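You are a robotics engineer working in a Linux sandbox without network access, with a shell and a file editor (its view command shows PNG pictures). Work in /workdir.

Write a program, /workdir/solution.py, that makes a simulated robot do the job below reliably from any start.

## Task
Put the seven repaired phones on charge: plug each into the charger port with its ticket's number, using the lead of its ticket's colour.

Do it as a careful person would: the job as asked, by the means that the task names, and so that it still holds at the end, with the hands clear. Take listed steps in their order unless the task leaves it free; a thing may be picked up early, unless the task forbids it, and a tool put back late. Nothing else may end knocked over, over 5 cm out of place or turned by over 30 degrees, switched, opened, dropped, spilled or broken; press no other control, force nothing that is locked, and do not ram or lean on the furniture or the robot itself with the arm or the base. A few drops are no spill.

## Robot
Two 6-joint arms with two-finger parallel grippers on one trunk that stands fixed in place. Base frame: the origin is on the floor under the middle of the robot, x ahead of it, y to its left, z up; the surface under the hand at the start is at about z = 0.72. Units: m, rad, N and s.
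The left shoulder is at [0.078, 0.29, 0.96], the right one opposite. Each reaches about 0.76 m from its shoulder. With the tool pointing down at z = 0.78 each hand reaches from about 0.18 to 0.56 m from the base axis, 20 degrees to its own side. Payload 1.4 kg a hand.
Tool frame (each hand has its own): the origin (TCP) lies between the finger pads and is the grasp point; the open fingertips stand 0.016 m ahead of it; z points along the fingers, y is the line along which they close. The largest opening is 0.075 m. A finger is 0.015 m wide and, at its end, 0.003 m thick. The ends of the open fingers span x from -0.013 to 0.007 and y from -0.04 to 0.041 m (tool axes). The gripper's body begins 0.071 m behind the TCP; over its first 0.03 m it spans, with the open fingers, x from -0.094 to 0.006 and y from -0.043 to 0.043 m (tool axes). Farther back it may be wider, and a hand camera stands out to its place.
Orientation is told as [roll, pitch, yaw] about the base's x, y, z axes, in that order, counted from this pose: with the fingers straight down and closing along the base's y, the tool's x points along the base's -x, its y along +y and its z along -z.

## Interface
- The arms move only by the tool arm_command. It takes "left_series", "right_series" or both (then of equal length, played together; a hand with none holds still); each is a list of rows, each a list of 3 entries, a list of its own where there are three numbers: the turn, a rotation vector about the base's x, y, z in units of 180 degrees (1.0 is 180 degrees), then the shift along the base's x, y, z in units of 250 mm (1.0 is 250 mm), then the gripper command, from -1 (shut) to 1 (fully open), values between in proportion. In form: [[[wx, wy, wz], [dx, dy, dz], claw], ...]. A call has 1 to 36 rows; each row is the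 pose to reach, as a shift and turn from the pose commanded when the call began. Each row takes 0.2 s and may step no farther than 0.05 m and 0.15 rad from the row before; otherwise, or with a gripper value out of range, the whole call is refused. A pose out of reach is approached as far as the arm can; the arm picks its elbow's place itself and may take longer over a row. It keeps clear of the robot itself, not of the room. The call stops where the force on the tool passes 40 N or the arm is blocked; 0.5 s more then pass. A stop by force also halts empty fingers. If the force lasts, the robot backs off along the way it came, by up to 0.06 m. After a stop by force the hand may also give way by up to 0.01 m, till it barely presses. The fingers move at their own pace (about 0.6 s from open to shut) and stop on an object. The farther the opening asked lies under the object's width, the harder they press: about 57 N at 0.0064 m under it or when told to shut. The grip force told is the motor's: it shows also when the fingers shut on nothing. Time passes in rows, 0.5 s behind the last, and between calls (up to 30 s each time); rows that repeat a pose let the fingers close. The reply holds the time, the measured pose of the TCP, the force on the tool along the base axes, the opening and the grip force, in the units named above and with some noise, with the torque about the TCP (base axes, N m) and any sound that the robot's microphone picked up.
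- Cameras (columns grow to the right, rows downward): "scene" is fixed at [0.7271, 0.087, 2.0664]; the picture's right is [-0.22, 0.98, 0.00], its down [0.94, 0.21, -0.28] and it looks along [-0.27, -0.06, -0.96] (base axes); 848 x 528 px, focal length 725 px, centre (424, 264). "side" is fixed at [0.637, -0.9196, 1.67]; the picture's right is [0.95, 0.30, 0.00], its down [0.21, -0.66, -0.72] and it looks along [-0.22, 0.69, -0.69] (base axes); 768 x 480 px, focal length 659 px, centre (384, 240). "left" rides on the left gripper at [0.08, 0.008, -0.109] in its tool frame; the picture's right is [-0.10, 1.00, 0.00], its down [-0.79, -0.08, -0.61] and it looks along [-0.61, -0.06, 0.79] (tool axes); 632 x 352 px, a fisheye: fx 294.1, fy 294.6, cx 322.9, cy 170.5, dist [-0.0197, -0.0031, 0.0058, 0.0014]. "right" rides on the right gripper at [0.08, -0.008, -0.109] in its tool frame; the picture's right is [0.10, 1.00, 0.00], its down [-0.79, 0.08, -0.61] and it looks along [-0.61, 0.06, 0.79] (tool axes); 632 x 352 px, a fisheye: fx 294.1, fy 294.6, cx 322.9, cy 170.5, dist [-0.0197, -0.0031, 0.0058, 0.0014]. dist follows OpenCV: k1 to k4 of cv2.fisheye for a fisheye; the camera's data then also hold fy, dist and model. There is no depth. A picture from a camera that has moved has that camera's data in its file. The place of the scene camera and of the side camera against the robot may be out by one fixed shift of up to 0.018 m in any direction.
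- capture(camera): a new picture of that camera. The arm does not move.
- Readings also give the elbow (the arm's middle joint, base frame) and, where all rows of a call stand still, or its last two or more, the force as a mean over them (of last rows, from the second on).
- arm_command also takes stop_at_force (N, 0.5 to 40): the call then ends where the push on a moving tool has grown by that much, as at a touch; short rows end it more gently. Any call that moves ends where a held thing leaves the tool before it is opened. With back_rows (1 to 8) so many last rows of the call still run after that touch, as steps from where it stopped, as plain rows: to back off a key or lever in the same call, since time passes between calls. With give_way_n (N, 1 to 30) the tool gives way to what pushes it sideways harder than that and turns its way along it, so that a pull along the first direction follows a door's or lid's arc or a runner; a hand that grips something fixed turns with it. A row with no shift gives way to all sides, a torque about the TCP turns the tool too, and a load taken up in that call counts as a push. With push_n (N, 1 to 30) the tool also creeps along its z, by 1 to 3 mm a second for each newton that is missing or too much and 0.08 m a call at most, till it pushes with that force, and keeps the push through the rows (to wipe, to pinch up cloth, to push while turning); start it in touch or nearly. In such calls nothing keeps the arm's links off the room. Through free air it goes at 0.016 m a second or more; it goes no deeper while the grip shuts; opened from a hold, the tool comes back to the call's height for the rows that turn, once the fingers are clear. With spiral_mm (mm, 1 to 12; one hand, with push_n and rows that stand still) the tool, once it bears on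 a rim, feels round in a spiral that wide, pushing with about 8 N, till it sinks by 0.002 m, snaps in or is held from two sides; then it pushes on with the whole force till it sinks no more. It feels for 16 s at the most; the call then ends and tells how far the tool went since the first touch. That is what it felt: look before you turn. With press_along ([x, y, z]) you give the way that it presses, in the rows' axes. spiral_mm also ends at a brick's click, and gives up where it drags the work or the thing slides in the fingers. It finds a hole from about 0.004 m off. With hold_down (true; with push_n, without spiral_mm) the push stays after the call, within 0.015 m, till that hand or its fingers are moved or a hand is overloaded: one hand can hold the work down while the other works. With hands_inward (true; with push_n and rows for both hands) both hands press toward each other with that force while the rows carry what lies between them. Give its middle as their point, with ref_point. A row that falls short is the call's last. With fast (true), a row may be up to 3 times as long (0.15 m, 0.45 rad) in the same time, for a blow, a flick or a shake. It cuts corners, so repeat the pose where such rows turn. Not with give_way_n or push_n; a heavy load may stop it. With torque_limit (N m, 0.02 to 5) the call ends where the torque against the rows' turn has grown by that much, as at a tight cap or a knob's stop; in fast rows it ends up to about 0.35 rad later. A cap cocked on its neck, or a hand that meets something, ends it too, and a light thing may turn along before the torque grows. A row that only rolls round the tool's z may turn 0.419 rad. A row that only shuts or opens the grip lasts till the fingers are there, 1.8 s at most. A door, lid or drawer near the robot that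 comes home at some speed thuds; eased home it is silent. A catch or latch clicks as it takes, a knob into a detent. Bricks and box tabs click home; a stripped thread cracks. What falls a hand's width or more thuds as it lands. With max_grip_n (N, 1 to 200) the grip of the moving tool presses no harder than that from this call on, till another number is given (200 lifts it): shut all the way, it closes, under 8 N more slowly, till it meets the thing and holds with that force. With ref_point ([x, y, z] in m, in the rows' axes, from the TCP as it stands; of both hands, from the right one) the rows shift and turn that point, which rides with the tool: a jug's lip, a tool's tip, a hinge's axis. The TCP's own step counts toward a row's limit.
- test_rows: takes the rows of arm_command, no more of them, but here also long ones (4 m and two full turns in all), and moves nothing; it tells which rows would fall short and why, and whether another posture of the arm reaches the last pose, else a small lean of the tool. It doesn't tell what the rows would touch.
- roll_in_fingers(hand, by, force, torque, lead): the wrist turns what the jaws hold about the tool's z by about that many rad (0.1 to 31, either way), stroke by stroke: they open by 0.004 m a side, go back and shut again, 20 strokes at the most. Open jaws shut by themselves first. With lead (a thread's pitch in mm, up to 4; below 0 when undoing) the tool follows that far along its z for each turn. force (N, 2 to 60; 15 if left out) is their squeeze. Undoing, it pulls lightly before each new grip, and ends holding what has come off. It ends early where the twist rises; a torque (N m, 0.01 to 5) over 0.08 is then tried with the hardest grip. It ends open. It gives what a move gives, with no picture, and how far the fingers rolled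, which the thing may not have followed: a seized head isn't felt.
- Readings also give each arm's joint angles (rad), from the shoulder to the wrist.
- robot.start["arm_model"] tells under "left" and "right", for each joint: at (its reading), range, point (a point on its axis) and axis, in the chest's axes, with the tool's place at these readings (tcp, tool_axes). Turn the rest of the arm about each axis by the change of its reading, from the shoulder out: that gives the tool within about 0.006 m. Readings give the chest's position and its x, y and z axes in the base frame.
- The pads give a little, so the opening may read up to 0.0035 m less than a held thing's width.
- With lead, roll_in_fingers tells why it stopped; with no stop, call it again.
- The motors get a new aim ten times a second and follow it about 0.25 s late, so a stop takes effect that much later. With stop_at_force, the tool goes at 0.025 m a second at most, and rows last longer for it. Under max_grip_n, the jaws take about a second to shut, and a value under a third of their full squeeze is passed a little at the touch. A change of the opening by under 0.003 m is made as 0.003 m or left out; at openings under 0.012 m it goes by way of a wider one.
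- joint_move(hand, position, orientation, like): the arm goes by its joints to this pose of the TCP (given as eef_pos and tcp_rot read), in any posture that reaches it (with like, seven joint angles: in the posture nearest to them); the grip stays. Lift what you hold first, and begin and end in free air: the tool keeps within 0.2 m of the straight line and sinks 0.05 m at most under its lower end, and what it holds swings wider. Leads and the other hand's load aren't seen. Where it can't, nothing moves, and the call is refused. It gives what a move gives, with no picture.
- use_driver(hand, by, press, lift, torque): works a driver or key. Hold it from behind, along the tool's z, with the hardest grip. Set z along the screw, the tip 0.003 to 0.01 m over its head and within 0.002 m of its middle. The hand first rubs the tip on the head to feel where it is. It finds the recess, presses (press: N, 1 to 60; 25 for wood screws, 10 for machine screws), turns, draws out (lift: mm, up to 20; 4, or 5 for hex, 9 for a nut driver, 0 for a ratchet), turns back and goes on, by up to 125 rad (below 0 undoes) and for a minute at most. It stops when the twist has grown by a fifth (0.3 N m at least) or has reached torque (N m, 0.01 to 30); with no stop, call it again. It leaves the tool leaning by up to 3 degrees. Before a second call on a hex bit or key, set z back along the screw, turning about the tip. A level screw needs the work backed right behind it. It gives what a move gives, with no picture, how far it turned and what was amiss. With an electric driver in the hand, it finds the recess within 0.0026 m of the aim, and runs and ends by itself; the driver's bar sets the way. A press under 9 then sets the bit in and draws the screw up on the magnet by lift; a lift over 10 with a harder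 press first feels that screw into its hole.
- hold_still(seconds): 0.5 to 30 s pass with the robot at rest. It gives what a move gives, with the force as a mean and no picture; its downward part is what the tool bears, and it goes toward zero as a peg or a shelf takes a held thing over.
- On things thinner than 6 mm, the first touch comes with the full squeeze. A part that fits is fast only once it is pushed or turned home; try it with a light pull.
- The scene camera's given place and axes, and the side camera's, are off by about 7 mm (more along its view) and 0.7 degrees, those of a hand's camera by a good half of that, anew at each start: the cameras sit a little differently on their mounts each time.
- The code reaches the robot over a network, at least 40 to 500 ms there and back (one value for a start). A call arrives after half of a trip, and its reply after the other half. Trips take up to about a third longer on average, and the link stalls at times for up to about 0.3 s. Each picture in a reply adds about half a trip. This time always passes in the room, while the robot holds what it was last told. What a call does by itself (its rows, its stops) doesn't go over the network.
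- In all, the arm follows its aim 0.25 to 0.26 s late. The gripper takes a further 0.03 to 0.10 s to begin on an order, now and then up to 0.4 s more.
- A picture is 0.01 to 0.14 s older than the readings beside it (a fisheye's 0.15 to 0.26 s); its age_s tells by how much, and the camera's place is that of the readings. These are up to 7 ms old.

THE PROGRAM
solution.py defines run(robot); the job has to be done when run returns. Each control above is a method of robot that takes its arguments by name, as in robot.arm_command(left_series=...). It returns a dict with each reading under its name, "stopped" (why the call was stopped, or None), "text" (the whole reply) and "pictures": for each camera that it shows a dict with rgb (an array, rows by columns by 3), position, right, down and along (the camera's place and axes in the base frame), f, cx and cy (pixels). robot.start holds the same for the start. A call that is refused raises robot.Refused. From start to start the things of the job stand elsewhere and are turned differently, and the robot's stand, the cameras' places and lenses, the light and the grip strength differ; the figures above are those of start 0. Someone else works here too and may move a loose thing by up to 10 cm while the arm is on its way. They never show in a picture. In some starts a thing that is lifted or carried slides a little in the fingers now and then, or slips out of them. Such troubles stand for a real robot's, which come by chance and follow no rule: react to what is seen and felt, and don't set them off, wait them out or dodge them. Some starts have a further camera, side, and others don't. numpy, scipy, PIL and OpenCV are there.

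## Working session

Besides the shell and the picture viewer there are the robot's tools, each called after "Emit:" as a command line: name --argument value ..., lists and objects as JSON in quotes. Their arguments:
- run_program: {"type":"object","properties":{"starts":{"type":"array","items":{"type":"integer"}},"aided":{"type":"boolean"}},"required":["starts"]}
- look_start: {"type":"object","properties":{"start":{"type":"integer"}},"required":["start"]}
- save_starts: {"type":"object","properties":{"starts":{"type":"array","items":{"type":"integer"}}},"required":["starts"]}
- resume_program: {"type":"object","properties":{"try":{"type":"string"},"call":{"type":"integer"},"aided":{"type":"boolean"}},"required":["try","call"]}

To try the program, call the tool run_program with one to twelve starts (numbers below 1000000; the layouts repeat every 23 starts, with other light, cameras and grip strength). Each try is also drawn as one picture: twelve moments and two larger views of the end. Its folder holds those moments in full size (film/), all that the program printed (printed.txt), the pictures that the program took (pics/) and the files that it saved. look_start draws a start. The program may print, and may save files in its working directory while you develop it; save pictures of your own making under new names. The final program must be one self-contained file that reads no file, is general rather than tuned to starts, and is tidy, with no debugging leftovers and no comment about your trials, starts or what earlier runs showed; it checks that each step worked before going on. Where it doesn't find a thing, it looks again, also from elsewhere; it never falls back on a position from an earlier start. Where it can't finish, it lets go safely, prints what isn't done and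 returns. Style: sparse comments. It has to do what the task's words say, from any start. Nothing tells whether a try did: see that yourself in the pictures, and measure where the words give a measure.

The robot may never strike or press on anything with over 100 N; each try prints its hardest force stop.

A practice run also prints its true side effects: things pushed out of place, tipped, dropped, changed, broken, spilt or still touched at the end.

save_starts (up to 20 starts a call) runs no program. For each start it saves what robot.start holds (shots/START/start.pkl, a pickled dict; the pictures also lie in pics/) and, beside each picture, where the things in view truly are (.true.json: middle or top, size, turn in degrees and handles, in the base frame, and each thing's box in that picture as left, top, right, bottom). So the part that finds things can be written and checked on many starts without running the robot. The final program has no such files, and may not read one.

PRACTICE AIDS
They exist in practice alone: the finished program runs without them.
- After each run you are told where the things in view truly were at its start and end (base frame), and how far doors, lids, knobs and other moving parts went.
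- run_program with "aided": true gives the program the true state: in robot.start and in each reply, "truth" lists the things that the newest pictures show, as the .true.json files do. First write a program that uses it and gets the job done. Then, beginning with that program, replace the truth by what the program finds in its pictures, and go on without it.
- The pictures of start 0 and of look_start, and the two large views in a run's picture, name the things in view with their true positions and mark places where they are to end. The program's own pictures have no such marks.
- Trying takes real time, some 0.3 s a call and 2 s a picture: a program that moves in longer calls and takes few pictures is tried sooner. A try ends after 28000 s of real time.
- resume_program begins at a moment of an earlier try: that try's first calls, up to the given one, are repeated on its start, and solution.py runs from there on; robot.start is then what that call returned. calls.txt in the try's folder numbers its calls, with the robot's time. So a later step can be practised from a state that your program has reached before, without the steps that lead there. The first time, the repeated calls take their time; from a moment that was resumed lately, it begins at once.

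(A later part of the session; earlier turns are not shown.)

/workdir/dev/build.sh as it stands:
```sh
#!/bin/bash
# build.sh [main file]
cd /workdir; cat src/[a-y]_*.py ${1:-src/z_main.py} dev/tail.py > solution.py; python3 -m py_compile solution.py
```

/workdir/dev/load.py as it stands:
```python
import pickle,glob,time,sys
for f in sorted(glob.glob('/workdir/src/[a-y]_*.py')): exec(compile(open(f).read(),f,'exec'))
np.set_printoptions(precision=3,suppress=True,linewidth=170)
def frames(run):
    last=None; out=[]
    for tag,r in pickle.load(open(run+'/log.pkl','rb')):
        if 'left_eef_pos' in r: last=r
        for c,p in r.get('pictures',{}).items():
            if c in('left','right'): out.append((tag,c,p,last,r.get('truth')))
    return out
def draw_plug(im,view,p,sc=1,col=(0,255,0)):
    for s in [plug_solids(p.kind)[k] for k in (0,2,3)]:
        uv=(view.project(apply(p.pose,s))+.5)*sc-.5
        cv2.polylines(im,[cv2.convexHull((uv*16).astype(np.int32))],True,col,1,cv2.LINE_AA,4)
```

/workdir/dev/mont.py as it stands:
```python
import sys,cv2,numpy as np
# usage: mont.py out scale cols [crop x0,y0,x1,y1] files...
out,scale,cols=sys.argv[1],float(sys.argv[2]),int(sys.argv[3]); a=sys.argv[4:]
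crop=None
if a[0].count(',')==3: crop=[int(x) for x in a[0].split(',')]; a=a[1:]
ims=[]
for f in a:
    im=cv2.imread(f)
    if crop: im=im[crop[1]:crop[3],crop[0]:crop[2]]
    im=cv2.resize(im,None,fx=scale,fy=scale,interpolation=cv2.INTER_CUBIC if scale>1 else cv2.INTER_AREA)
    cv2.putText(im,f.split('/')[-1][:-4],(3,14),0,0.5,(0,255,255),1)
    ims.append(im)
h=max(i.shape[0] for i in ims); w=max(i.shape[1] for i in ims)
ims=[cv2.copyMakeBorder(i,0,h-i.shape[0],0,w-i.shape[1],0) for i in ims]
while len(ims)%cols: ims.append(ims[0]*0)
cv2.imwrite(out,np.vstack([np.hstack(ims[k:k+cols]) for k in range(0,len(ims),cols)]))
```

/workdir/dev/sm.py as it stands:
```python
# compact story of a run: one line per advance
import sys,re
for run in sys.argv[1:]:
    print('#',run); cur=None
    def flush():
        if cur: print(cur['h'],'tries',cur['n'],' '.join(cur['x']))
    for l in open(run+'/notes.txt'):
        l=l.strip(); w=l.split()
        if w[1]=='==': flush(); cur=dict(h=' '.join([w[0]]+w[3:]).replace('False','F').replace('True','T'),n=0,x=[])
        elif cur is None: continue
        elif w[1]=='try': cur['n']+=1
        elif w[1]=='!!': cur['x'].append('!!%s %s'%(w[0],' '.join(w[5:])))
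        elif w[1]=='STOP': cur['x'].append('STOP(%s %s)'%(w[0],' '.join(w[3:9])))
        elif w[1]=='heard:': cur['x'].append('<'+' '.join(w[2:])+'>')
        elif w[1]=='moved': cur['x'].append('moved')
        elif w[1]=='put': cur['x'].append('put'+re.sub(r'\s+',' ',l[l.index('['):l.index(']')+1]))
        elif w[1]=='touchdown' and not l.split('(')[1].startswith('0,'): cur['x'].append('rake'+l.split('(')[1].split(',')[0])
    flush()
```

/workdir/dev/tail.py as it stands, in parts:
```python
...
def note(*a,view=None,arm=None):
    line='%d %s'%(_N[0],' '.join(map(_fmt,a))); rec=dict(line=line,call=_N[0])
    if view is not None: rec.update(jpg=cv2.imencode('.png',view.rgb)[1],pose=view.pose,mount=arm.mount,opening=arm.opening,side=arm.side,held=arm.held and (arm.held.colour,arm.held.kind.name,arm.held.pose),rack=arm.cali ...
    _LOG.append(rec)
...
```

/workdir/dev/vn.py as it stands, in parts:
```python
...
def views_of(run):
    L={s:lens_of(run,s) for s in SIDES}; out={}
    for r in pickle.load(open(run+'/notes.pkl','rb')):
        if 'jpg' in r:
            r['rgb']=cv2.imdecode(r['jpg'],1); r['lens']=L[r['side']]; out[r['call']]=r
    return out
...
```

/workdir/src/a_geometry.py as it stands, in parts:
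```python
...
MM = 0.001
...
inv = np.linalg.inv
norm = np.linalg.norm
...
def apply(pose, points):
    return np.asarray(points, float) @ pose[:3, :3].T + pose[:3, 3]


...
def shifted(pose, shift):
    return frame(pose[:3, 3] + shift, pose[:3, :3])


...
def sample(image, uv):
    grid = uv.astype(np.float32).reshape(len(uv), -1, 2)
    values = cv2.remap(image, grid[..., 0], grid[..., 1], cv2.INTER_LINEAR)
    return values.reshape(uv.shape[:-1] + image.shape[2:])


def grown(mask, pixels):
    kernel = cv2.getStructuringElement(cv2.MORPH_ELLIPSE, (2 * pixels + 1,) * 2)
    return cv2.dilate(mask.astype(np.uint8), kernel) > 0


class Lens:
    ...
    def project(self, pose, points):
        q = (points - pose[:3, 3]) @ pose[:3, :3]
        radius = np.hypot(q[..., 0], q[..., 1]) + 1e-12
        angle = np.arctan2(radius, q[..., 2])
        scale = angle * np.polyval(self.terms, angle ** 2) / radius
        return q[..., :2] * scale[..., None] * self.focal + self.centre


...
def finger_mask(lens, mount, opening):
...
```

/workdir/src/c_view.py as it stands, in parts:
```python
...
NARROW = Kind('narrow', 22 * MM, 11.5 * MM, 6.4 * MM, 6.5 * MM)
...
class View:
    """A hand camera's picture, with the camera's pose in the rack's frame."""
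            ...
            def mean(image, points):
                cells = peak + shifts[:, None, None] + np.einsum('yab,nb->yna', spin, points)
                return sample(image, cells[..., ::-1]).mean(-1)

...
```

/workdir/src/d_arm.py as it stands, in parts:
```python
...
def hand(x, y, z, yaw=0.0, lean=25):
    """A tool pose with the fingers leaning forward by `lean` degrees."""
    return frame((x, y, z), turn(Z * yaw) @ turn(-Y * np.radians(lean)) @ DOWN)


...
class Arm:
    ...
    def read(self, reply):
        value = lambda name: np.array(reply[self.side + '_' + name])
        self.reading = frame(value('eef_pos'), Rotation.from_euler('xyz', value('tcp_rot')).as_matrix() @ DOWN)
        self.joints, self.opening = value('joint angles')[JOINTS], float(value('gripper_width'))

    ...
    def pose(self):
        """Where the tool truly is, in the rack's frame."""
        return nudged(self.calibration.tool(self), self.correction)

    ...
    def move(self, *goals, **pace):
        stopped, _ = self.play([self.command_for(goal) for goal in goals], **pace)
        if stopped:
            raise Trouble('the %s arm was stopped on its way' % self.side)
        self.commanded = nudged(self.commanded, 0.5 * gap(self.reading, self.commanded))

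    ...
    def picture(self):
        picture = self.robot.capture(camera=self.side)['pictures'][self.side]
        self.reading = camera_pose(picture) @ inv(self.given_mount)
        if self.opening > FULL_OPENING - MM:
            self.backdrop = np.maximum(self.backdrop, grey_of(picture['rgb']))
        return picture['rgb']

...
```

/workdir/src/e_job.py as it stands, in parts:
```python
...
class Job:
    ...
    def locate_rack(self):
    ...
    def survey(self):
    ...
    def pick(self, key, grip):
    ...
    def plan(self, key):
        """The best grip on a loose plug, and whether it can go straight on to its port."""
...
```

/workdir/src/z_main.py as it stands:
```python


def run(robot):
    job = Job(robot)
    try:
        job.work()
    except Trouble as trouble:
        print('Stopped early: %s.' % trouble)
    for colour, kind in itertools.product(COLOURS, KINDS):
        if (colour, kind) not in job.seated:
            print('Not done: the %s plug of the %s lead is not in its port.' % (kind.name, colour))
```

View /workdir/start0/pics/000_scene.png

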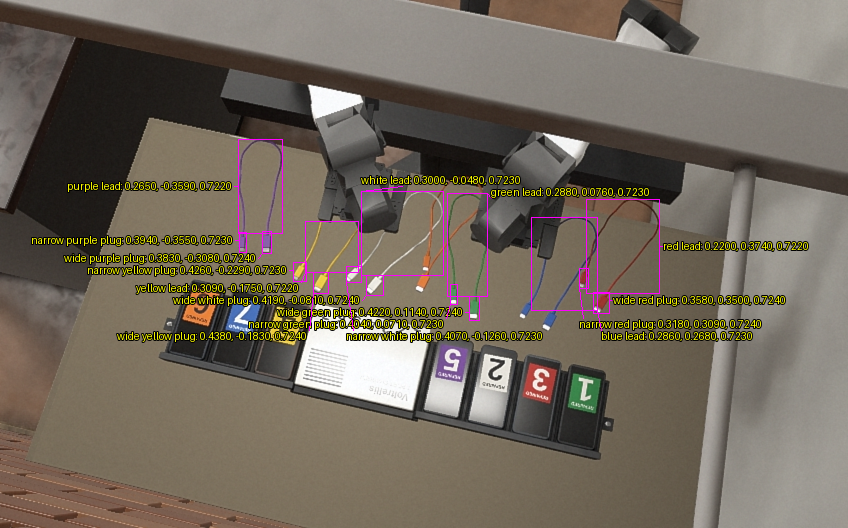

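```bash
cd /workdir; python3 dev/sm.py runs/015_start10; ls runs/015_start10/film; cat runs/015_start10/printed.txt | tail; ls shots | head -30
```

```text
# runs/015_start10
18 white narrow left 25 F T tries 1 <snap>
37 white wide right 25 F T tries 0 moved
40 white wide left 25 F T tries 1 rake8 <snap>
59 orange wide right 25 F T tries 0 moved !!62 it lies out of reach !!62 it lies out of reach !!62 it lies out of reach !!62 it lies out of reach !!62 it lies out of reach !!62 it lies out of reach !!62 it lies out of reach !!62 it lies out of reach !!62 it lies out of reach !!62 it lies out of reach !!62 it lies out of reach !!62 it lies out of reach !!62 it lies out of reach !!62 it lies out of reach
62 yellow wide right 25 F T tries 0 moved
64 yellow wide right 25 F T tries 0 moved
66 yellow wide left 25 F T tries 1 <snap>
85 yellow narrow right 25 F T tries 1 <snap>
104 blue narrow left 25 F F tries 0 put[-85. -60.]
119 blue wide left 25 F F tries 0 moved
121 blue wide left 25 F F tries 0 put[-85. -15.]
135 blue narrow right 25 F T tries 1 <snap>
154 blue wide right 25 F T tries 0 moved
156 blue wide right 25 F T tries 1 <snap>
174 red wide left 25 F T tries 2 <snap>
195 red narrow left 25 F T tries 0 moved
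197 red narrow left 25 F T tries 1 <snap>
215 green narrow left 25 F T tries 0 rake12 !!223 it sits badly in the fingers
225 green narrow left 25 F T tries 0 rake12 !!233 it sits badly in the fingers
235 green narrow left 25 F T tries 0 rake12 !!243 it sits badly in the fingers
245 green narrow left 25 F T tries 0 rake12 !!253 it sits badly in the fingers
255 green narrow left 25 F T tries 0 rake12 !!263 it sits badly in the fingers
265 green narrow left 25 F T tries 0 rake12 !!273 it sits badly in the fingers
275 green narrow left 25 F T tries 0 rake12 !!283 it sits badly in the fingers
285 green wide left 25 F T tries 3 rake-12 <snap>
308 purple wide right 25 F T tries 2 <snap>
329 purple narrow right 25 F F tries 0 moved
331 purple narrow right 25 F F tries 0 put[-115. 150.]
345 purple narrow left 25 F T tries 0 moved
348 purple narrow left 25 F T tries 9 STOP(376 stopped in row 11 (left hand):) STOP(380 stopped in row 10 (left hand):) STOP(384 stopped in row 10 (left hand):) STOP(388 stopped in row 9 (left hand):) STOP(392 stopped in row 10 (left hand):) STOP(396 stopped in row 11 (left hand):)
00_0s.png
01_42s.png
02_72s.png
03_113s.png
04_173s.png
05_222s.png
06_313s.png
07_393s.png
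08_550s.png
09_760s.png
10_847s.png
11_968s.png
Not done: the narrow plug of the green lead is not in its port.
Not done: the wide plug of the orange lead is not in its port.
Not done: the narrow plug of the orange lead is not in its port.
real 1028 s
0
1
10
11
12
13
14
15
16
17
18
19
2
20
21
22
3
4
5
6
7
8
9
```

View /workdir/runs/015_start10/film.png

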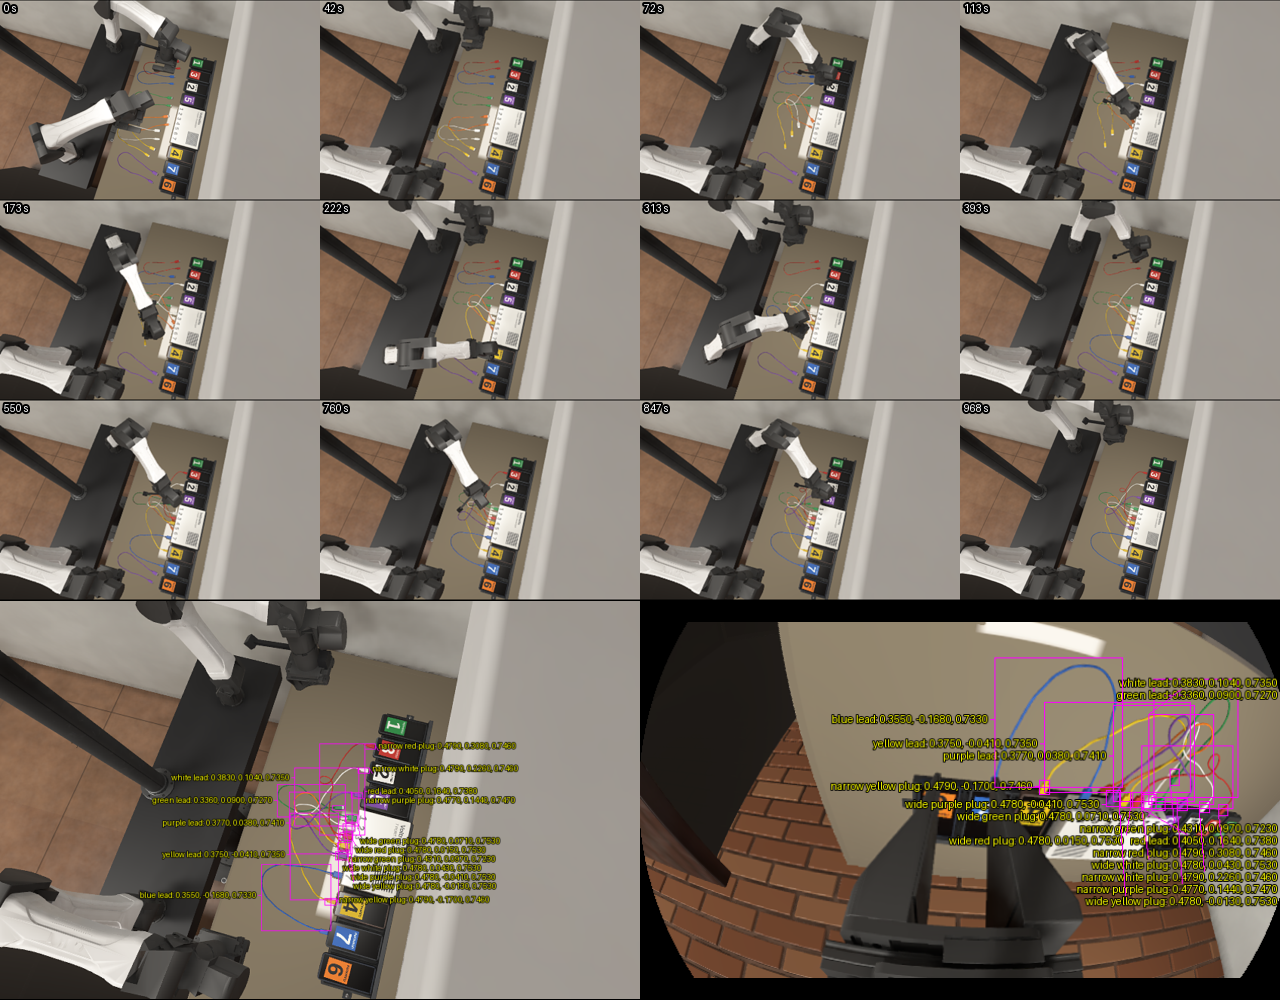

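```bash
which gcc g++ cc clang tcc rustc go; python3 -c "import numba" ; python3 -c "import mujoco"; python3 -m pip list 2>/dev/null | head -40; nproc
```

```text
2which: no gcc in (/usr/local/sbin:/usr/local/bin:/usr/sbin:/usr/bin:/sbin:/bin)
which: no g++ in (/usr/local/sbin:/usr/local/bin:/usr/sbin:/usr/bin:/sbin:/bin)
which: no cc in (/usr/local/sbin:/usr/local/bin:/usr/sbin:/usr/bin:/sbin:/bin)
which: no clang in (/usr/local/sbin:/usr/local/bin:/usr/sbin:/usr/bin:/sbin:/bin)
which: no tcc in (/usr/local/sbin:/usr/local/bin:/usr/sbin:/usr/bin:/sbin:/bin)
which: no rustc in (/usr/local/sbin:/usr/local/bin:/usr/sbin:/usr/bin:/sbin:/bin)
which: no go in (/usr/local/sbin:/usr/local/bin:/usr/sbin:/usr/bin:/sbin:/bin)
Traceback (most recent call last):
  File "<string>", line 1, in <module>
    import numba
ModuleNotFoundError: No module named 'numba'
```

```bash
cd /workdir; cat > dev/x3.py <<'EOF'

def run(robot):
    job = Job(robot); job.last_seen = {}
    job.locate_rack(); job.survey()
    key = ('purple', NARROW)
    for _ in range(3):
        grip, direct = job.plan(key)
        if job.pick(key, grip): break
    arm, other = grip.arm, job.arms[0]
    other.move(hand(-0.16, 0.16, 0.24, yaw=-1.3, lean=62))
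    top = arm.pose
    def shots(tag):
        note(tag, arm.pose[:3, 3], (arm.pose @ arm.held.pose)[:3, 3] if arm.held else '')
        robot.capture(camera='side'); robot.capture(camera='scene')
        rgb = other.picture()
        note('side', view=View(other.lens, rgb, other.pose @ other.mount, finger_mask(other.lens, other.mount, other.opening)), arm=other)
    shots('start')
    for z in (0.06, 0.12, 0.2, 0.3, 0.38, 0.47):
        arm.move(shifted(top, Z * (z - top[2, 3]))); shots('z %g' % z)
    for y, z in ((0, 0.40), (0.05, 0.33), (0.12, 0.25), (0.18, 0.15), (0.22, 0.06)):
        arm.move(shifted(top, Y * y + Z * (z - top[2, 3]))); shots('z %g' % z)
EOF
dev/build.sh dev/x3.py
```

```text
(no output)
```

Emit:
run_program --starts '[0]' --aided true

```text
start 0: the program crashed; ended at 64 s after 49 calls; force stops 0; side effects: charge purple lead c is still touched; picture: runs/016_start0/film.png
truly, at the start (base frame, m): green lead middle [0.288, 0.076, 0.723]; wide green plug middle [0.422, 0.114, 0.724], turned -84.0 degrees; narrow green plug middle [0.404, 0.071, 0.723], turned -79.0 degrees; red lead middle [0.22, 0.374, 0.722]; wide red plug middle [0.358, 0.35, 0.724], turned -112.0 degrees; narrow red plug middle [0.318, 0.309, 0.724], turned -98.0 degrees; white lead middle [0.3, -0.048, 0.723]; wide white plug middle [0.419, -0.081, 0.724], turned -115.0 degrees; narrow white plug middle [0.407, -0.126, 0.723], turned -119.0 degrees; purple lead middle [0.265, -0.359, 0.722]; wide purple plug middle [0.383, -0.308, 0.724], turned -77.0 degrees; narrow purple plug middle [0.394, -0.355, 0.723], turned -77.0 degrees; yellow lead middle [0.309, -0.175, 0.722]; wide yellow plug middle [0.438, -0.183, 0.724], turned -104.0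 degrees; narrow yellow plug middle [0.426, -0.229, 0.723], turned -104.0 degrees; blue lead middle [0.286, 0.268, 0.723]
truly, at the end (base frame, m): green lead middle [0.288, 0.076, 0.723]; wide green plug middle [0.422, 0.114, 0.724], turned -84.0 degrees; narrow green plug middle [0.404, 0.071, 0.723], turned -79.0 degrees; red lead middle [0.22, 0.374, 0.722]; wide red plug middle [0.358, 0.35, 0.724], turned -112.0 degrees; narrow red plug middle [0.318, 0.309, 0.724], turned -98.0 degrees; white lead middle [0.3, -0.048, 0.723]; wide white plug middle [0.419, -0.081, 0.724], turned -115.0 degrees; narrow white plug middle [0.407, -0.126, 0.723], turned -119.0 degrees; purple lead middle [0.317, -0.373, 0.916]; wide purple plug middle [0.389, -0.297, 0.737], turned 34.0 degrees; narrow purple plug middle [0.394, -0.352, 1.089], turned -78.0 degrees; yellow lead middle [0.309, -0.175, 0.722]; wide yellow plug middle [0.438, -0.183, 0.724], turned -104.0 degrees; narrow yellow plug middle [0.426, -0.229, 0.723], turned -104.0 degrees; blue lead middle [0.286, 0.268, 0.723]
real 59 s
Traceback (most recent call last):
  File "solution.py", line 1232, in run
    try: _run(_ROBOT[0])
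         ~~~~^^^^^^^^^^^
  File "solution.py", line 1208, in run
    arm.move(shifted(top, Z * (z - top[2, 3]))); shots('z %g' % z)
    ~~~~~~~~^^^^^^^^^^^^^^^^^^^^^^^^^^^^^^^^^^^
  File "solution.py", line 659, in move
    stopped, _ = self.play([self.command_for(goal) for goal in goals], **pace)
                            ~~~~~~~~~~~~~~~~^^^^^^
  File "solution.py", line 629, in command_for
    raise Trouble('the %s arm cannot reach there' % self.side)
<run_path>.Trouble: the right arm cannot reach there
```

```bash
cd /workdir; ls runs/016_start0/pics | tr '\n' ' '; tail -14 runs/016_start0/notes.txt; python3 dev/mont.py v/a.png 1.3 3 120,100,450,400 $(ls runs/016_start0/pics/*side.png | tail -6)
```

```text
000_left.json 000_left.png 000_right.json 000_right.png 000_scene.json 000_scene.png 000_side.json 000_side.png 002_left.json 002_left.png 004_right.json 004_right.png 008_left.json 008_left.png 011_left.json 011_left.png 013_left.json 013_left.png 017_right.json 017_right.png 020_right.json 020_right.png 022_right.json 022_right.png 025_right.json 025_right.png 027_right.json 027_right.png 031_right.json 031_right.png 034_side.json 034_side.png 035_scene.json 035_scene.png 036_left.json 036_left.png 038_side.json 038_side.png 039_scene.json 039_scene.png 040_left.json 040_left.png 042_side.json 042_side.png 043_scene.json 043_scene.png 044_left.json 044_left.png 046_side.json 046_side.png 047_scene.json 047_scene.png 048_left.json 048_left.png 050_side.json 050_side.png 051_scene.json 051_scene.png 052_left.json 052_left.png 054_side.json 054_side.png 055_scene.json 055_scene.png 056_left.json 056_left.png 25 look right 123 0.6613 [ 1.96 -1.14  0.52 -0.59 -1.76  1.01]
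25 held 0.7539 4.393 [1.1 0.3 0. ]mm 0.01723 0.7943
26 start [-100.8 -292.2   15.6]mm [ -93.3 -290.4    4. ]mm
29 side
30 z 0.06 [-103.1 -291.8   55.8]mm [ -95.7 -290.1   44. ]mm
33 side
34 z 0.12 [-101.9 -291.8  117.3]mm [ -94.5 -290.1  105.6]mm
37 side
38 z 0.2 [-100.2 -293.1  198.3]mm [ -92.7 -291.4  186.6]mm
41 side
42 z 0.3 [ -99.1 -291.6  301.3]mm [ -91.5 -289.9  289.6]mm
45 side
46 z 0.38 [-101.7 -291.5  380.4]mm [ -94.1 -289.8  368.8]mm
49 side
```

View /workdir/v/a.png

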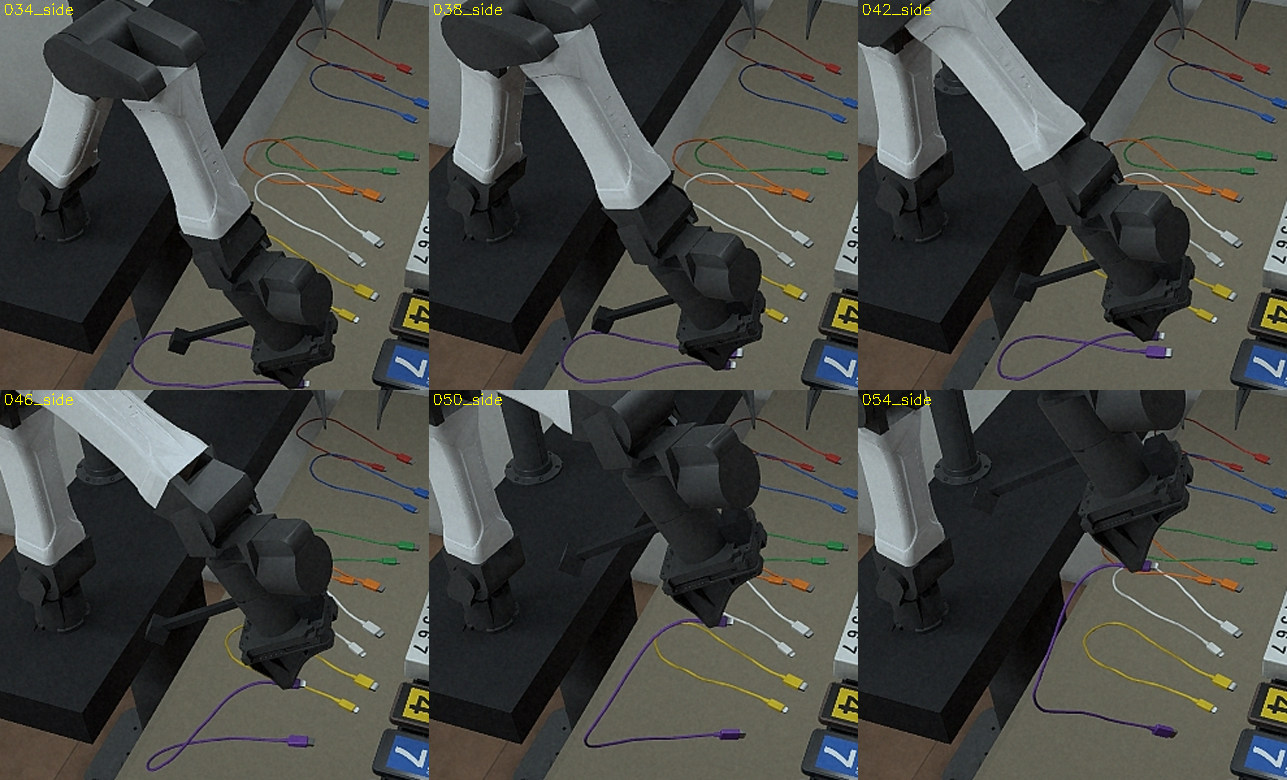

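```bash
cd /workdir; python3 - <<'EOF'
import cv2,numpy as np,glob
fs=sorted(glob.glob('runs/016_start0/pics/0[345]?_left.png'))
ims=[cv2.imread(f)[::-1,::-1][40:352,150:560] for f in fs]
cv2.imwrite('v/a.png',np.vstack([np.hstack(ims[:3]),np.hstack(ims[3:6])]))
EOF
```

```text
(no output)
```

View /workdir/v/a.png

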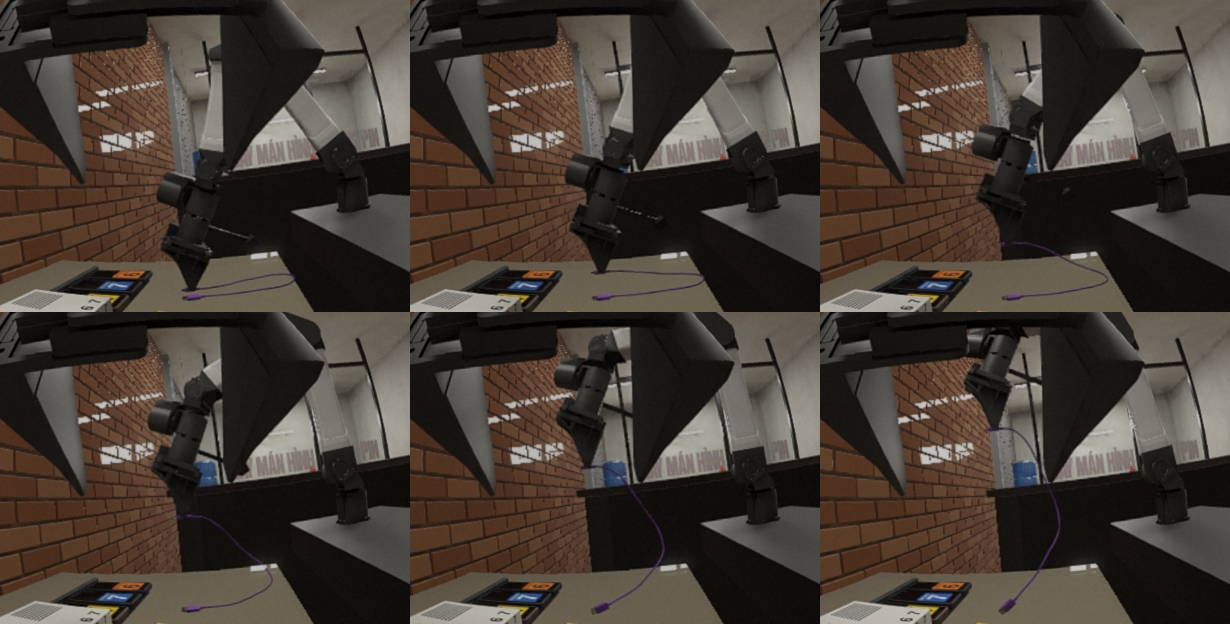

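```bash
cd /workdir; grep look runs/016_start0/notes.txt | head -6 | cut -c1-40; cat > dev/top2.py <<'EOF'
# top2.py out runs... : the survey's looks merged on the table plane
import sys
exec(open('/workdir/dev/vn.py').read().split("if __name__")[0])
def merged(rs,cell=1.0*MM,xr=(-.34,.03),yr=(-.42,.52)):
    x,y=np.meshgrid(np.arange(xr[1],xr[0],-cell),np.arange(yr[1],yr[0],-cell),indexing='ij'); P=np.dstack([x,y,0*x+.002])
    best=np.zeros(x.shape); im=np.zeros(x.shape+(3,),np.uint8)
    for r in rs:
        uv=r['lens'].project(r['pose'],P); ok=sample((~grown(finger_mask(r['lens'],r['mount'],r['opening']),4)).astype(np.float32),uv)>.99
        d=P-r['pose'][:3,3]; w=ok*abs(d[...,2])/norm(d,axis=2)**3
        m=w>best; im[m]=sample(r['rgb'][...,::-1].copy(),uv)[m]; best=np.maximum(best,w)
    return im
if __name__=='__main__':
    cv2.imwrite(sys.argv[1],np.vstack([merged(list(views_of(a).values())[:6]) for a in sys.argv[2:]]))
EOF
python3 dev/top2.py v/a.png runs/015_start0 runs/015_start5 runs/015_start10
```

```text
7 look left 172 0.8643 [-1.47 -0.23 -0.6
9 look left 211 0.9635 [-0.85 -0.75  1.6
11 look left 230 0.9705 [ 5.35  1.18  4.
14 look right 157 0.801 [ 4.52 -1.79 -4.
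16 look right 228 0.9421 [ 1.82 -2.73  1
18 look right 243 0.9275 [-4.51  2.05 -3
```

View /workdir/v/a.png

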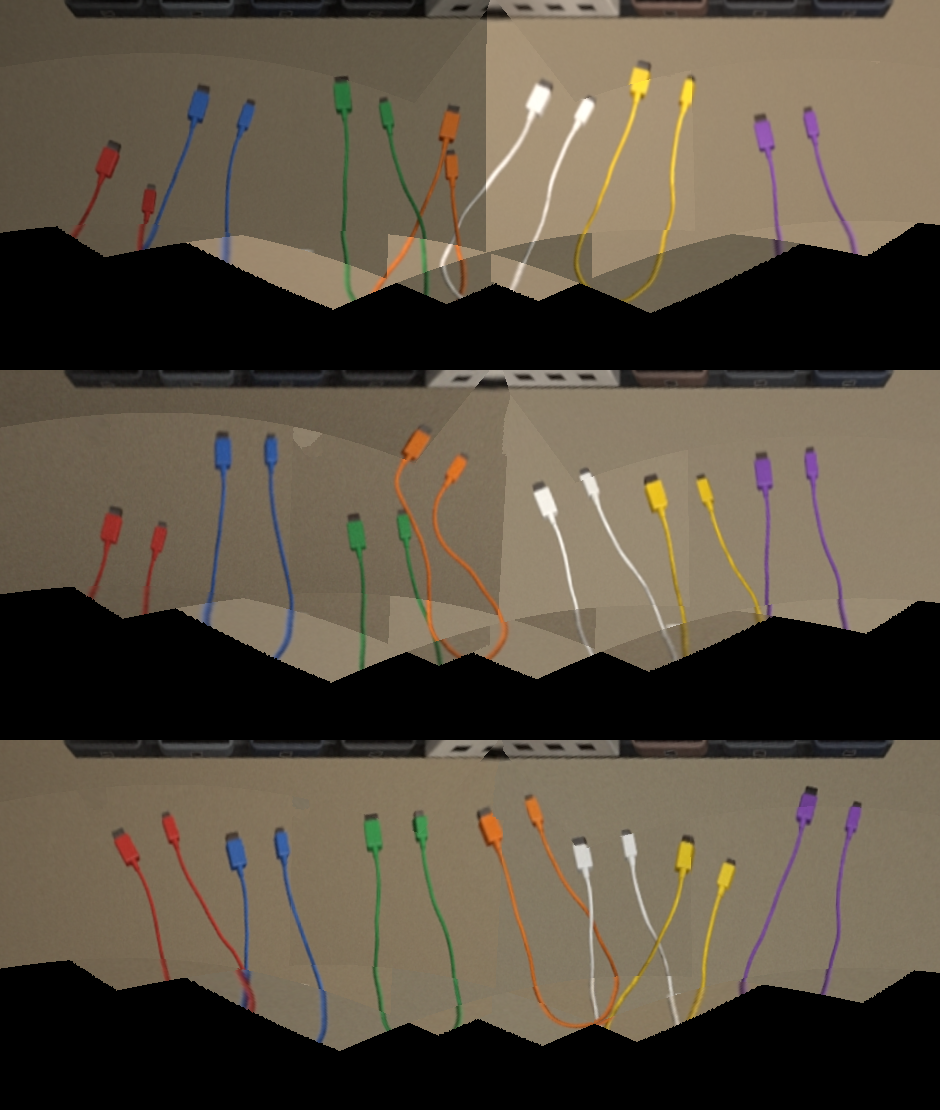

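```bash
mkdir -p /workdir/sur; cd /workdir; cat > sur/model.py <<'EOF'
# my own rough cable model (rack frame) for comparing carrying strategies
import numpy as np, mujoco, cv2
from scipy.interpolate import CubicSpline
from scipy.spatial.transform import Rotation as Rot
KIND={'w':(.025,.0155,.0076,.010),'n':(.022,.0115,.0064,.0065)}
BGR=dict(green=(40,140,40),red=(30,30,200),white=(245,245,245),purple=(180,50,130),yellow=(30,210,240),blue=(200,90,30),orange=(20,120,240))
PAR=dict(N=20,rad=.0019,rho=.02,EI=1.2e-4,mw=.004,mn=.0025,mu=.6,damp=.04,dt=.004)
def rest_shape(N):
    half=np.array([(-.0125,.0235),(-.035,.0235),(-.075,.027),(-.12,.037),(-.16,.040),(-.191,.028),(-.205,0)])
    p=np.vstack([half,half[-2::-1]*[1,-1]]); s=np.r_[0,np.cumsum(np.linalg.norm(np.diff(p,axis=0),axis=1))]
    q=CubicSpline(s,p)(np.linspace(0,s[-1],800)); s=np.r_[0,np.cumsum(np.linalg.norm(np.diff(q,axis=0),axis=1))]
    t=np.linspace(0,s[-1],N+1); return np.c_[np.interp(t,s,q[:,0]),np.interp(t,s,q[:,1]),0*t],s[-1]/N
F=lambda v:' '.join('%.6g'%x for x in v)
def plug_xml(c,k,at,P):
    L,W,H,S=KIND[k]; m=P['m'+k]; at=np.array(at)
    return (f'<geom name="{c}{k}" type="box" pos="{F(at)}" size="{L/2} {W/2} {H/2}" mass="{m*.8}"/>'
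            f'<geom type="box" pos="{F(at+[L/2+S/2,0,0])}" size="{S/2} {.36*W} {.25*H}" mass="{m*.2}"/><site name="{c}{k}" pos="{F(at)}"/>')
def build(leads,P=PAR):
    pts,l=rest_shape(P['N']); k=P['EI']/l; body=''; eq=''; exc=''
    for c,(x,y,yaw,z) in leads.items():
        o=np.array([0,.0235,0]); s=f'<body name="{c}w" pos="{F(Rot.from_euler("z",yaw).apply(o)+[x,y,z])}" euler="0 0 {yaw}"><freejoint/>'+plug_xml(c,'w',(0,0,0),P)
        for i in range(P['N']):
            kk=k*(3 if i in(0,) else 1)
            s+=f'<body name="{c}{i}" pos="{F(pts[i]-o)}"><joint type="ball" stiffness="{kk}" damping="{kk*P["damp"]}" armature="1e-6"/><geom type="capsule" fromto="0 0 0 {F(pts[i+1]-pts[i])}" size="{P["rad"]}" mass="{P["rho"]*l}"/>'; o=pts[i]
        s+=f'<body name="{c}n" pos="{F(pts[-1]-o)}"><joint type="ball" stiffness="{3*k}" damping="{3*k*P["damp"]}" armature="1e-6"/>'+plug_xml(c,'n',(.0115,0,0),P)+'</body>'*(P['N']+2)
        body+=s
        for e in 'wn':
            body+=f'<body name="m{c}{e}" mocap="true"><site name="m{c}{e}"/></body>'
            eq+=f'<weld name="{c}{e}" site1="m{c}{e}" site2="{c}{e}" active="false" solref="0.01 1" solimp=".99 .999 .001" torquescale=".1"/>'
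    fing=''.join(f'<body name="f{i}" mocap="true" pos="0 0 1"><geom type="mesh" mesh="finger{i}" contype="2" conaffinity="1" friction=".4"/></body>' for i in(0,1))
    V=np.array([(5.45,0,13.9),(5.45,2.86,13.9),(-5.7,0,13.9),(-5.7,2.86,13.9),(5.7,7.6,-13.7),(6,20,-45),(6,0,-45),(-22,0,-5),(-52,2,-38),(-22,4,-5)])*1e-3
    mesh=''.join(f'<mesh name="finger{i}" vertex="{F((V*[1,s,1]).ravel())}"/>' for i,s in enumerate((1,-1)))
    xml=f'''<mujoco><compiler angle="radian"/><option timestep="{P['dt']}" integrator="implicitfast" solver="CG" iterations="40" tolerance="1e-7" jacobian="sparse" cone="elliptic" impratio="3"/>
    <default><geom friction="{P['mu']}" solref=".008 1" solimp=".95 .99 .0005" condim="3" contype="1" conaffinity="1"/></default><asset>{mesh}</asset>
    <worldbody><geom type="plane" size="2 2 .1"/><geom type="box" pos=".0843 0 .0392" size=".0643 .1073 .0191"/><geom type="box" pos=".085 .041 .01" size=".071 .4065 .01"/>
    <geom type="box" pos=".08 .28 .025" size=".07 .16 .005"/><geom type="box" pos=".08 -.24 .025" size=".07 .12 .005"/>{body}{fing}</worldbody><equality>{eq}</equality></mujoco>'''
    return mujoco.MjModel.from_xml_string(xml)
class Sim:
    def __init__(s,leads,P=PAR):
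        s.P=P; s.m=build(leads,P); s.d=mujoco.MjData(s.m); s.cols=list(leads); mujoco.mj_forward(s.m,s.d); s.peak={}; s.fixed=set()
    def step(s,t):
        mujoco.mj_step(s.m,s.d,max(1,int(round(t/s.P['dt']))))
    def pose(s,key):
        st=s.d.site(key); T=np.eye(4); T[:3,:3]=st.xmat.reshape(3,3); T[:3,3]=st.xpos; return T
    def mocap(s,name,T):
        i=s.m.body(name).mocapid[0]; s.d.mocap_pos[i]=T[:3,3]; s.d.mocap_quat[i]=np.roll(Rot.from_matrix(T[:3,:3]).as_quat(),1)
    def hold(s,key,on=True):
        if on: s.mocap('m'+key,s.pose(key))
        s.d.eq_active[s.m.equality(key).id]=on
    def line(s,c): return np.array([s.d.body(f'{c}{i}').xpos for i in range(s.P['N'])]+[s.d.body(c+'n').xpos])
    def force(s,key):
        d=s.d; rows=np.nonzero((d.efc_type==0)&(d.efc_id==s.m.equality(key).id))[0]
        return d.efc_force[rows[:3]] if len(rows) else np.zeros(3)
    def go(s,key,*goals,speed=.15):
        i=s.m.body('m'+key).mocapid[0]
        for G in goals:
            p=s.d.mocap_pos[i].copy(); R=Rot.from_quat(np.roll(s.d.mocap_quat[i],-1)); w=(Rot.from_matrix(G[:3,:3])*R.inv()).as_rotvec()
            n=int(max(np.linalg.norm(G[:3,3]-p)/speed,np.linalg.norm(w)/.8)/.008)+1
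            for k in range(1,n+1):
                s.d.mocap_pos[i]=p+(G[:3,3]-p)*k/n; s.d.mocap_quat[i]=np.roll((Rot.from_rotvec(w*k/n)*R).as_quat(),1); s.step(.008)
                if k%10==0:
                    for f in s.fixed: s.peak[f]=max(s.peak.get(f,0),abs(s.force(f)[0]))
    def draw(s,cell=.002,text='',xr=(-.30,.02),yr=(-.48,.52)):
        im=np.full((int((xr[1]-xr[0])/cell),int((yr[1]-yr[0])/cell),3),(95,115,130),np.uint8); U=lambda p:(np.c_[(yr[1]-p[:,1]),(xr[1]-p[:,0])]/cell*16).astype(np.int32)
        im[:int(xr[1]/cell)]=50; items=[]
        for c in s.cols:
            L=s.line(c); items+=[((L[i,2]+L[i+1,2])/2,c,L[i:i+2],0) for i in range(len(L)-1)]
            for e in 'wn':
                T=s.pose(c+e); a,b,h,sh=KIND[e]; B=np.array([(x*a/2,y*b/2,z*h/2) for x in(1,-1) for y in(1,-1) for z in(1,-1)])
                items.append((T[2,3],c,B@T[:3,:3].T+T[:3,3],1+(T[2,2]<.8)))
        for z,c,p,box in sorted(items,key=lambda i:i[0]):
            if box:
                cv2.fillConvexPoly(im,cv2.convexHull(U(p)),BGR[c],cv2.LINE_AA,4)
                if box==2: cv2.polylines(im,[cv2.convexHull(U(p))],True,(0,0,0),1,cv2.LINE_AA,4)
            else: cv2.polylines(im,[U(p)],False,BGR[c],max(1,int(round(.003/cell))),cv2.LINE_AA,4)
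        cv2.putText(im,text,(3,im.shape[0]-5),0,.45,(255,255,255),1); return im
def flat(x,y,z,yaw=0):
    T=np.eye(4); T[:3,:3]=Rot.from_euler('z',yaw).as_matrix(); T[:3,3]=x,y,z; return T
EOF
cat > sur/cal.py <<'EOF'
import sys; exec(open('/workdir/dev/vn.py').read().split("if __name__")[0])
sys.path.insert(0,'/workdir/sur'); import model as M
V=[r for r in views_of('runs/016_start0').values() if r['line'].split()[1]=='side']
zs=[.004,.044,.1056,.1866,.2896,.3688]
D=[cv2.distanceTransform((View(r['lens'],r['rgb'],r['pose'],r['lens'].rim).share['purple']<.2).astype(np.uint8),cv2.DIST_L2,3) for r in V]
def trial(**k):
    P=dict(M.PAR,**k); s=M.Sim({'purple':(-.0995,-.2675,.23,.004)},P); s.step(.5); s.hold('purplen'); T=s.pose('purplen'); out=[]
    for z in zs:
        G=T.copy(); G[2,3]=z; s.go('purplen',G); s.step(1.); out.append(np.vstack([s.pose('purplew')[:3,3],s.line('purple')]))
    return out
t=time.time(); ims=[]
for EI in (3e-5,6e-5,1.2e-4,2.4e-4):
    o=trial(EI=EI); print(EI,[round(float(sample(d,r['lens'].project(r['pose'],L)).mean()),1) for d,r,L in zip(D,V,o)],o[-1][0],time.time()-t)
    row=[]
    for r,L in list(zip(V,o))[1:]:
        im=r['rgb'][...,::-1].copy(); cv2.polylines(im,[(r['lens'].project(r['pose'],L)*16).astype(np.int32)],False,(0,255,0),1,cv2.LINE_AA,4)
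        row.append(cv2.resize(im[::-1,::-1][130:352,300:450],None,fx=1.3,fy=1.3))
    ims.append(np.hstack(row))
cv2.imwrite('v/a.png',np.vstack(ims))
EOF
python3 sur/cal.py
```

```text
3e-05 [19.4, 20.7, 23.4, 22.2, 18.3, 14.9] [-0.1   -0.24   0.004] 0.6800615787506104
6e-05 [19.4, 20.9, 22.4, 19.8, 16.9, 16.0] [-0.11  -0.226  0.01 ] 1.2938854694366455
0.00012 [19.4, 21.0, 21.9, 16.5, 15.1, 14.4] [-0.107 -0.223  0.017] 1.8251960277557373
0.00024 [19.4, 21.1, 21.5, 13.5, 12.5, 13.9] [-0.107 -0.222  0.021] 2.2869603633880615
```

View /workdir/v/a.png

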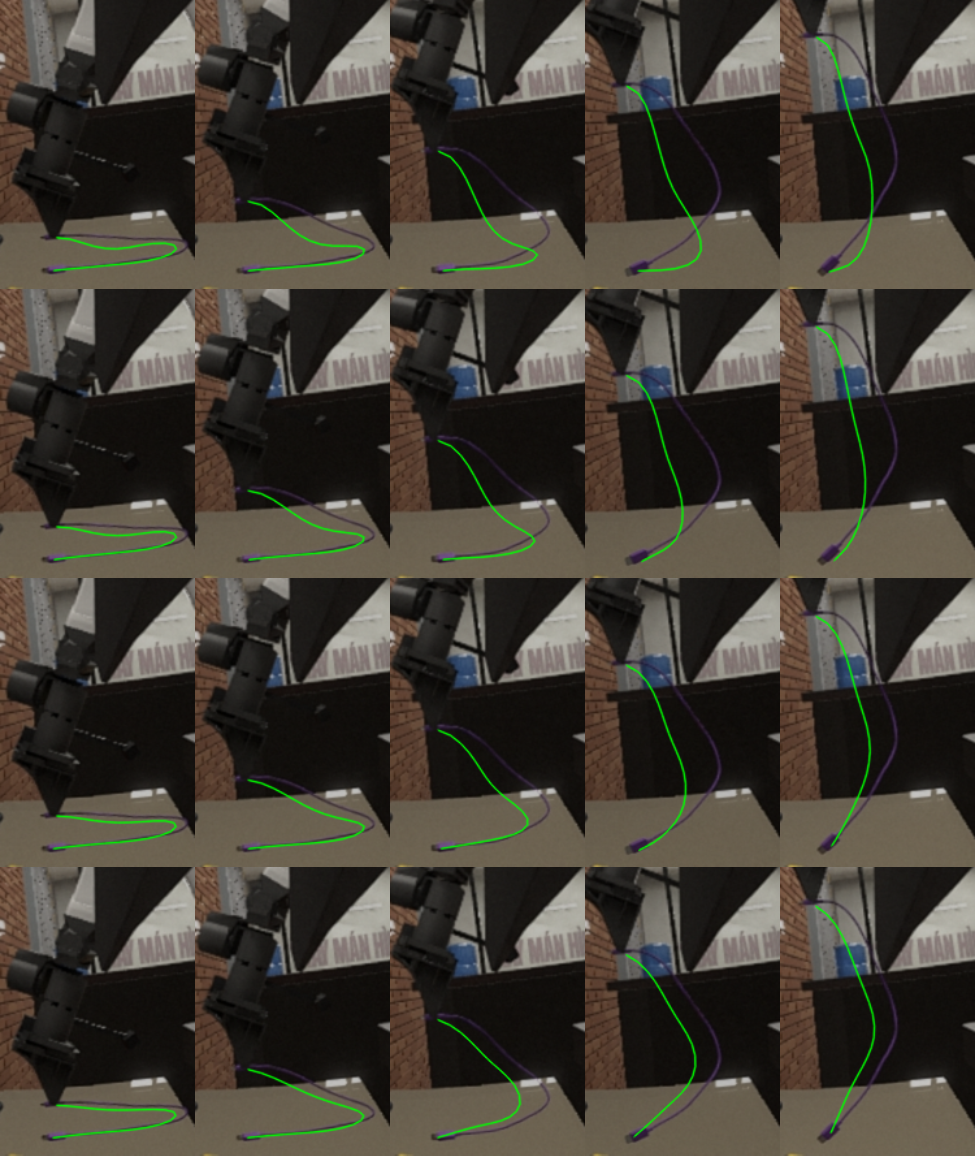

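```bash
cd /workdir; python3 - <<'EOF'
import re
s=open('sur/model.py').read()
s=s.replace("half=np.array([(-.0125,.0235),(-.035,.0235),(-.075,.027),(-.12,.037),(-.16,.040),(-.191,.028),(-.205,0)])","half=np.array([(-.0215,.0235),(-.045,.0235),(-.085,.027),(-.13,.037),(-.172,.040),(-.204,.028),(-.218,0)])")
s=s.replace("plug_xml(c,'n',(.0115,0,0),P)","plug_xml(c,'n',(.0205,0,0),P)")
s=s.replace("""<site name="{c}{k}" pos""","""<geom type="capsule" fromto="{F(at-[L/2,0,0])} {F(at-[L/2+.007,0,0])}" size=".003" mass="1e-4"/><site name="{c}{k}" pos""")
s=s.replace("kk=k*(3 if i in(0,) else 1)","kk=k*(P['end'] if i==0 else 1)").replace('stiffness="{3*k}" damping="{3*k*P["damp"]}"','stiffness="{P["end"]*k}" damping="{P["end"]*k*P["damp"]}"').replace("dt=.004)","dt=.004,end=6)")
open('sur/model.py','w').write(s)
s=open('sur/cal.py').read()
s=s.replace("for EI in (3e-5,6e-5,1.2e-4,2.4e-4):\n    o=trial(EI=EI)","for EI,mw in ((2e-4,.004),(3e-4,.004),(3e-4,.008)):\n    o=trial(EI=EI,mw=mw)")
open('sur/cal.py','w').write(s)
EOF
python3 sur/cal.py; python3 -c "
import sys; sys.path.insert(0,'sur'); import model; print(model.rest_shape(20)[1]*20)"
```

```text
0.0002 [18.7, 20.6, 24.2, 14.1, 11.2, 11.6] [-0.104 -0.213  0.018] 0.5596084594726562
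0.0003 [18.7, 20.7, 24.1, 13.3, 9.0, 11.1] [-0.093 -0.224  0.02 ] 0.995682954788208
0.0003 [18.7, 20.6, 24.0, 13.4, 9.0, 10.3] [-0.098 -0.233  0.019] 1.445387601852417
0.43805503357633735
```

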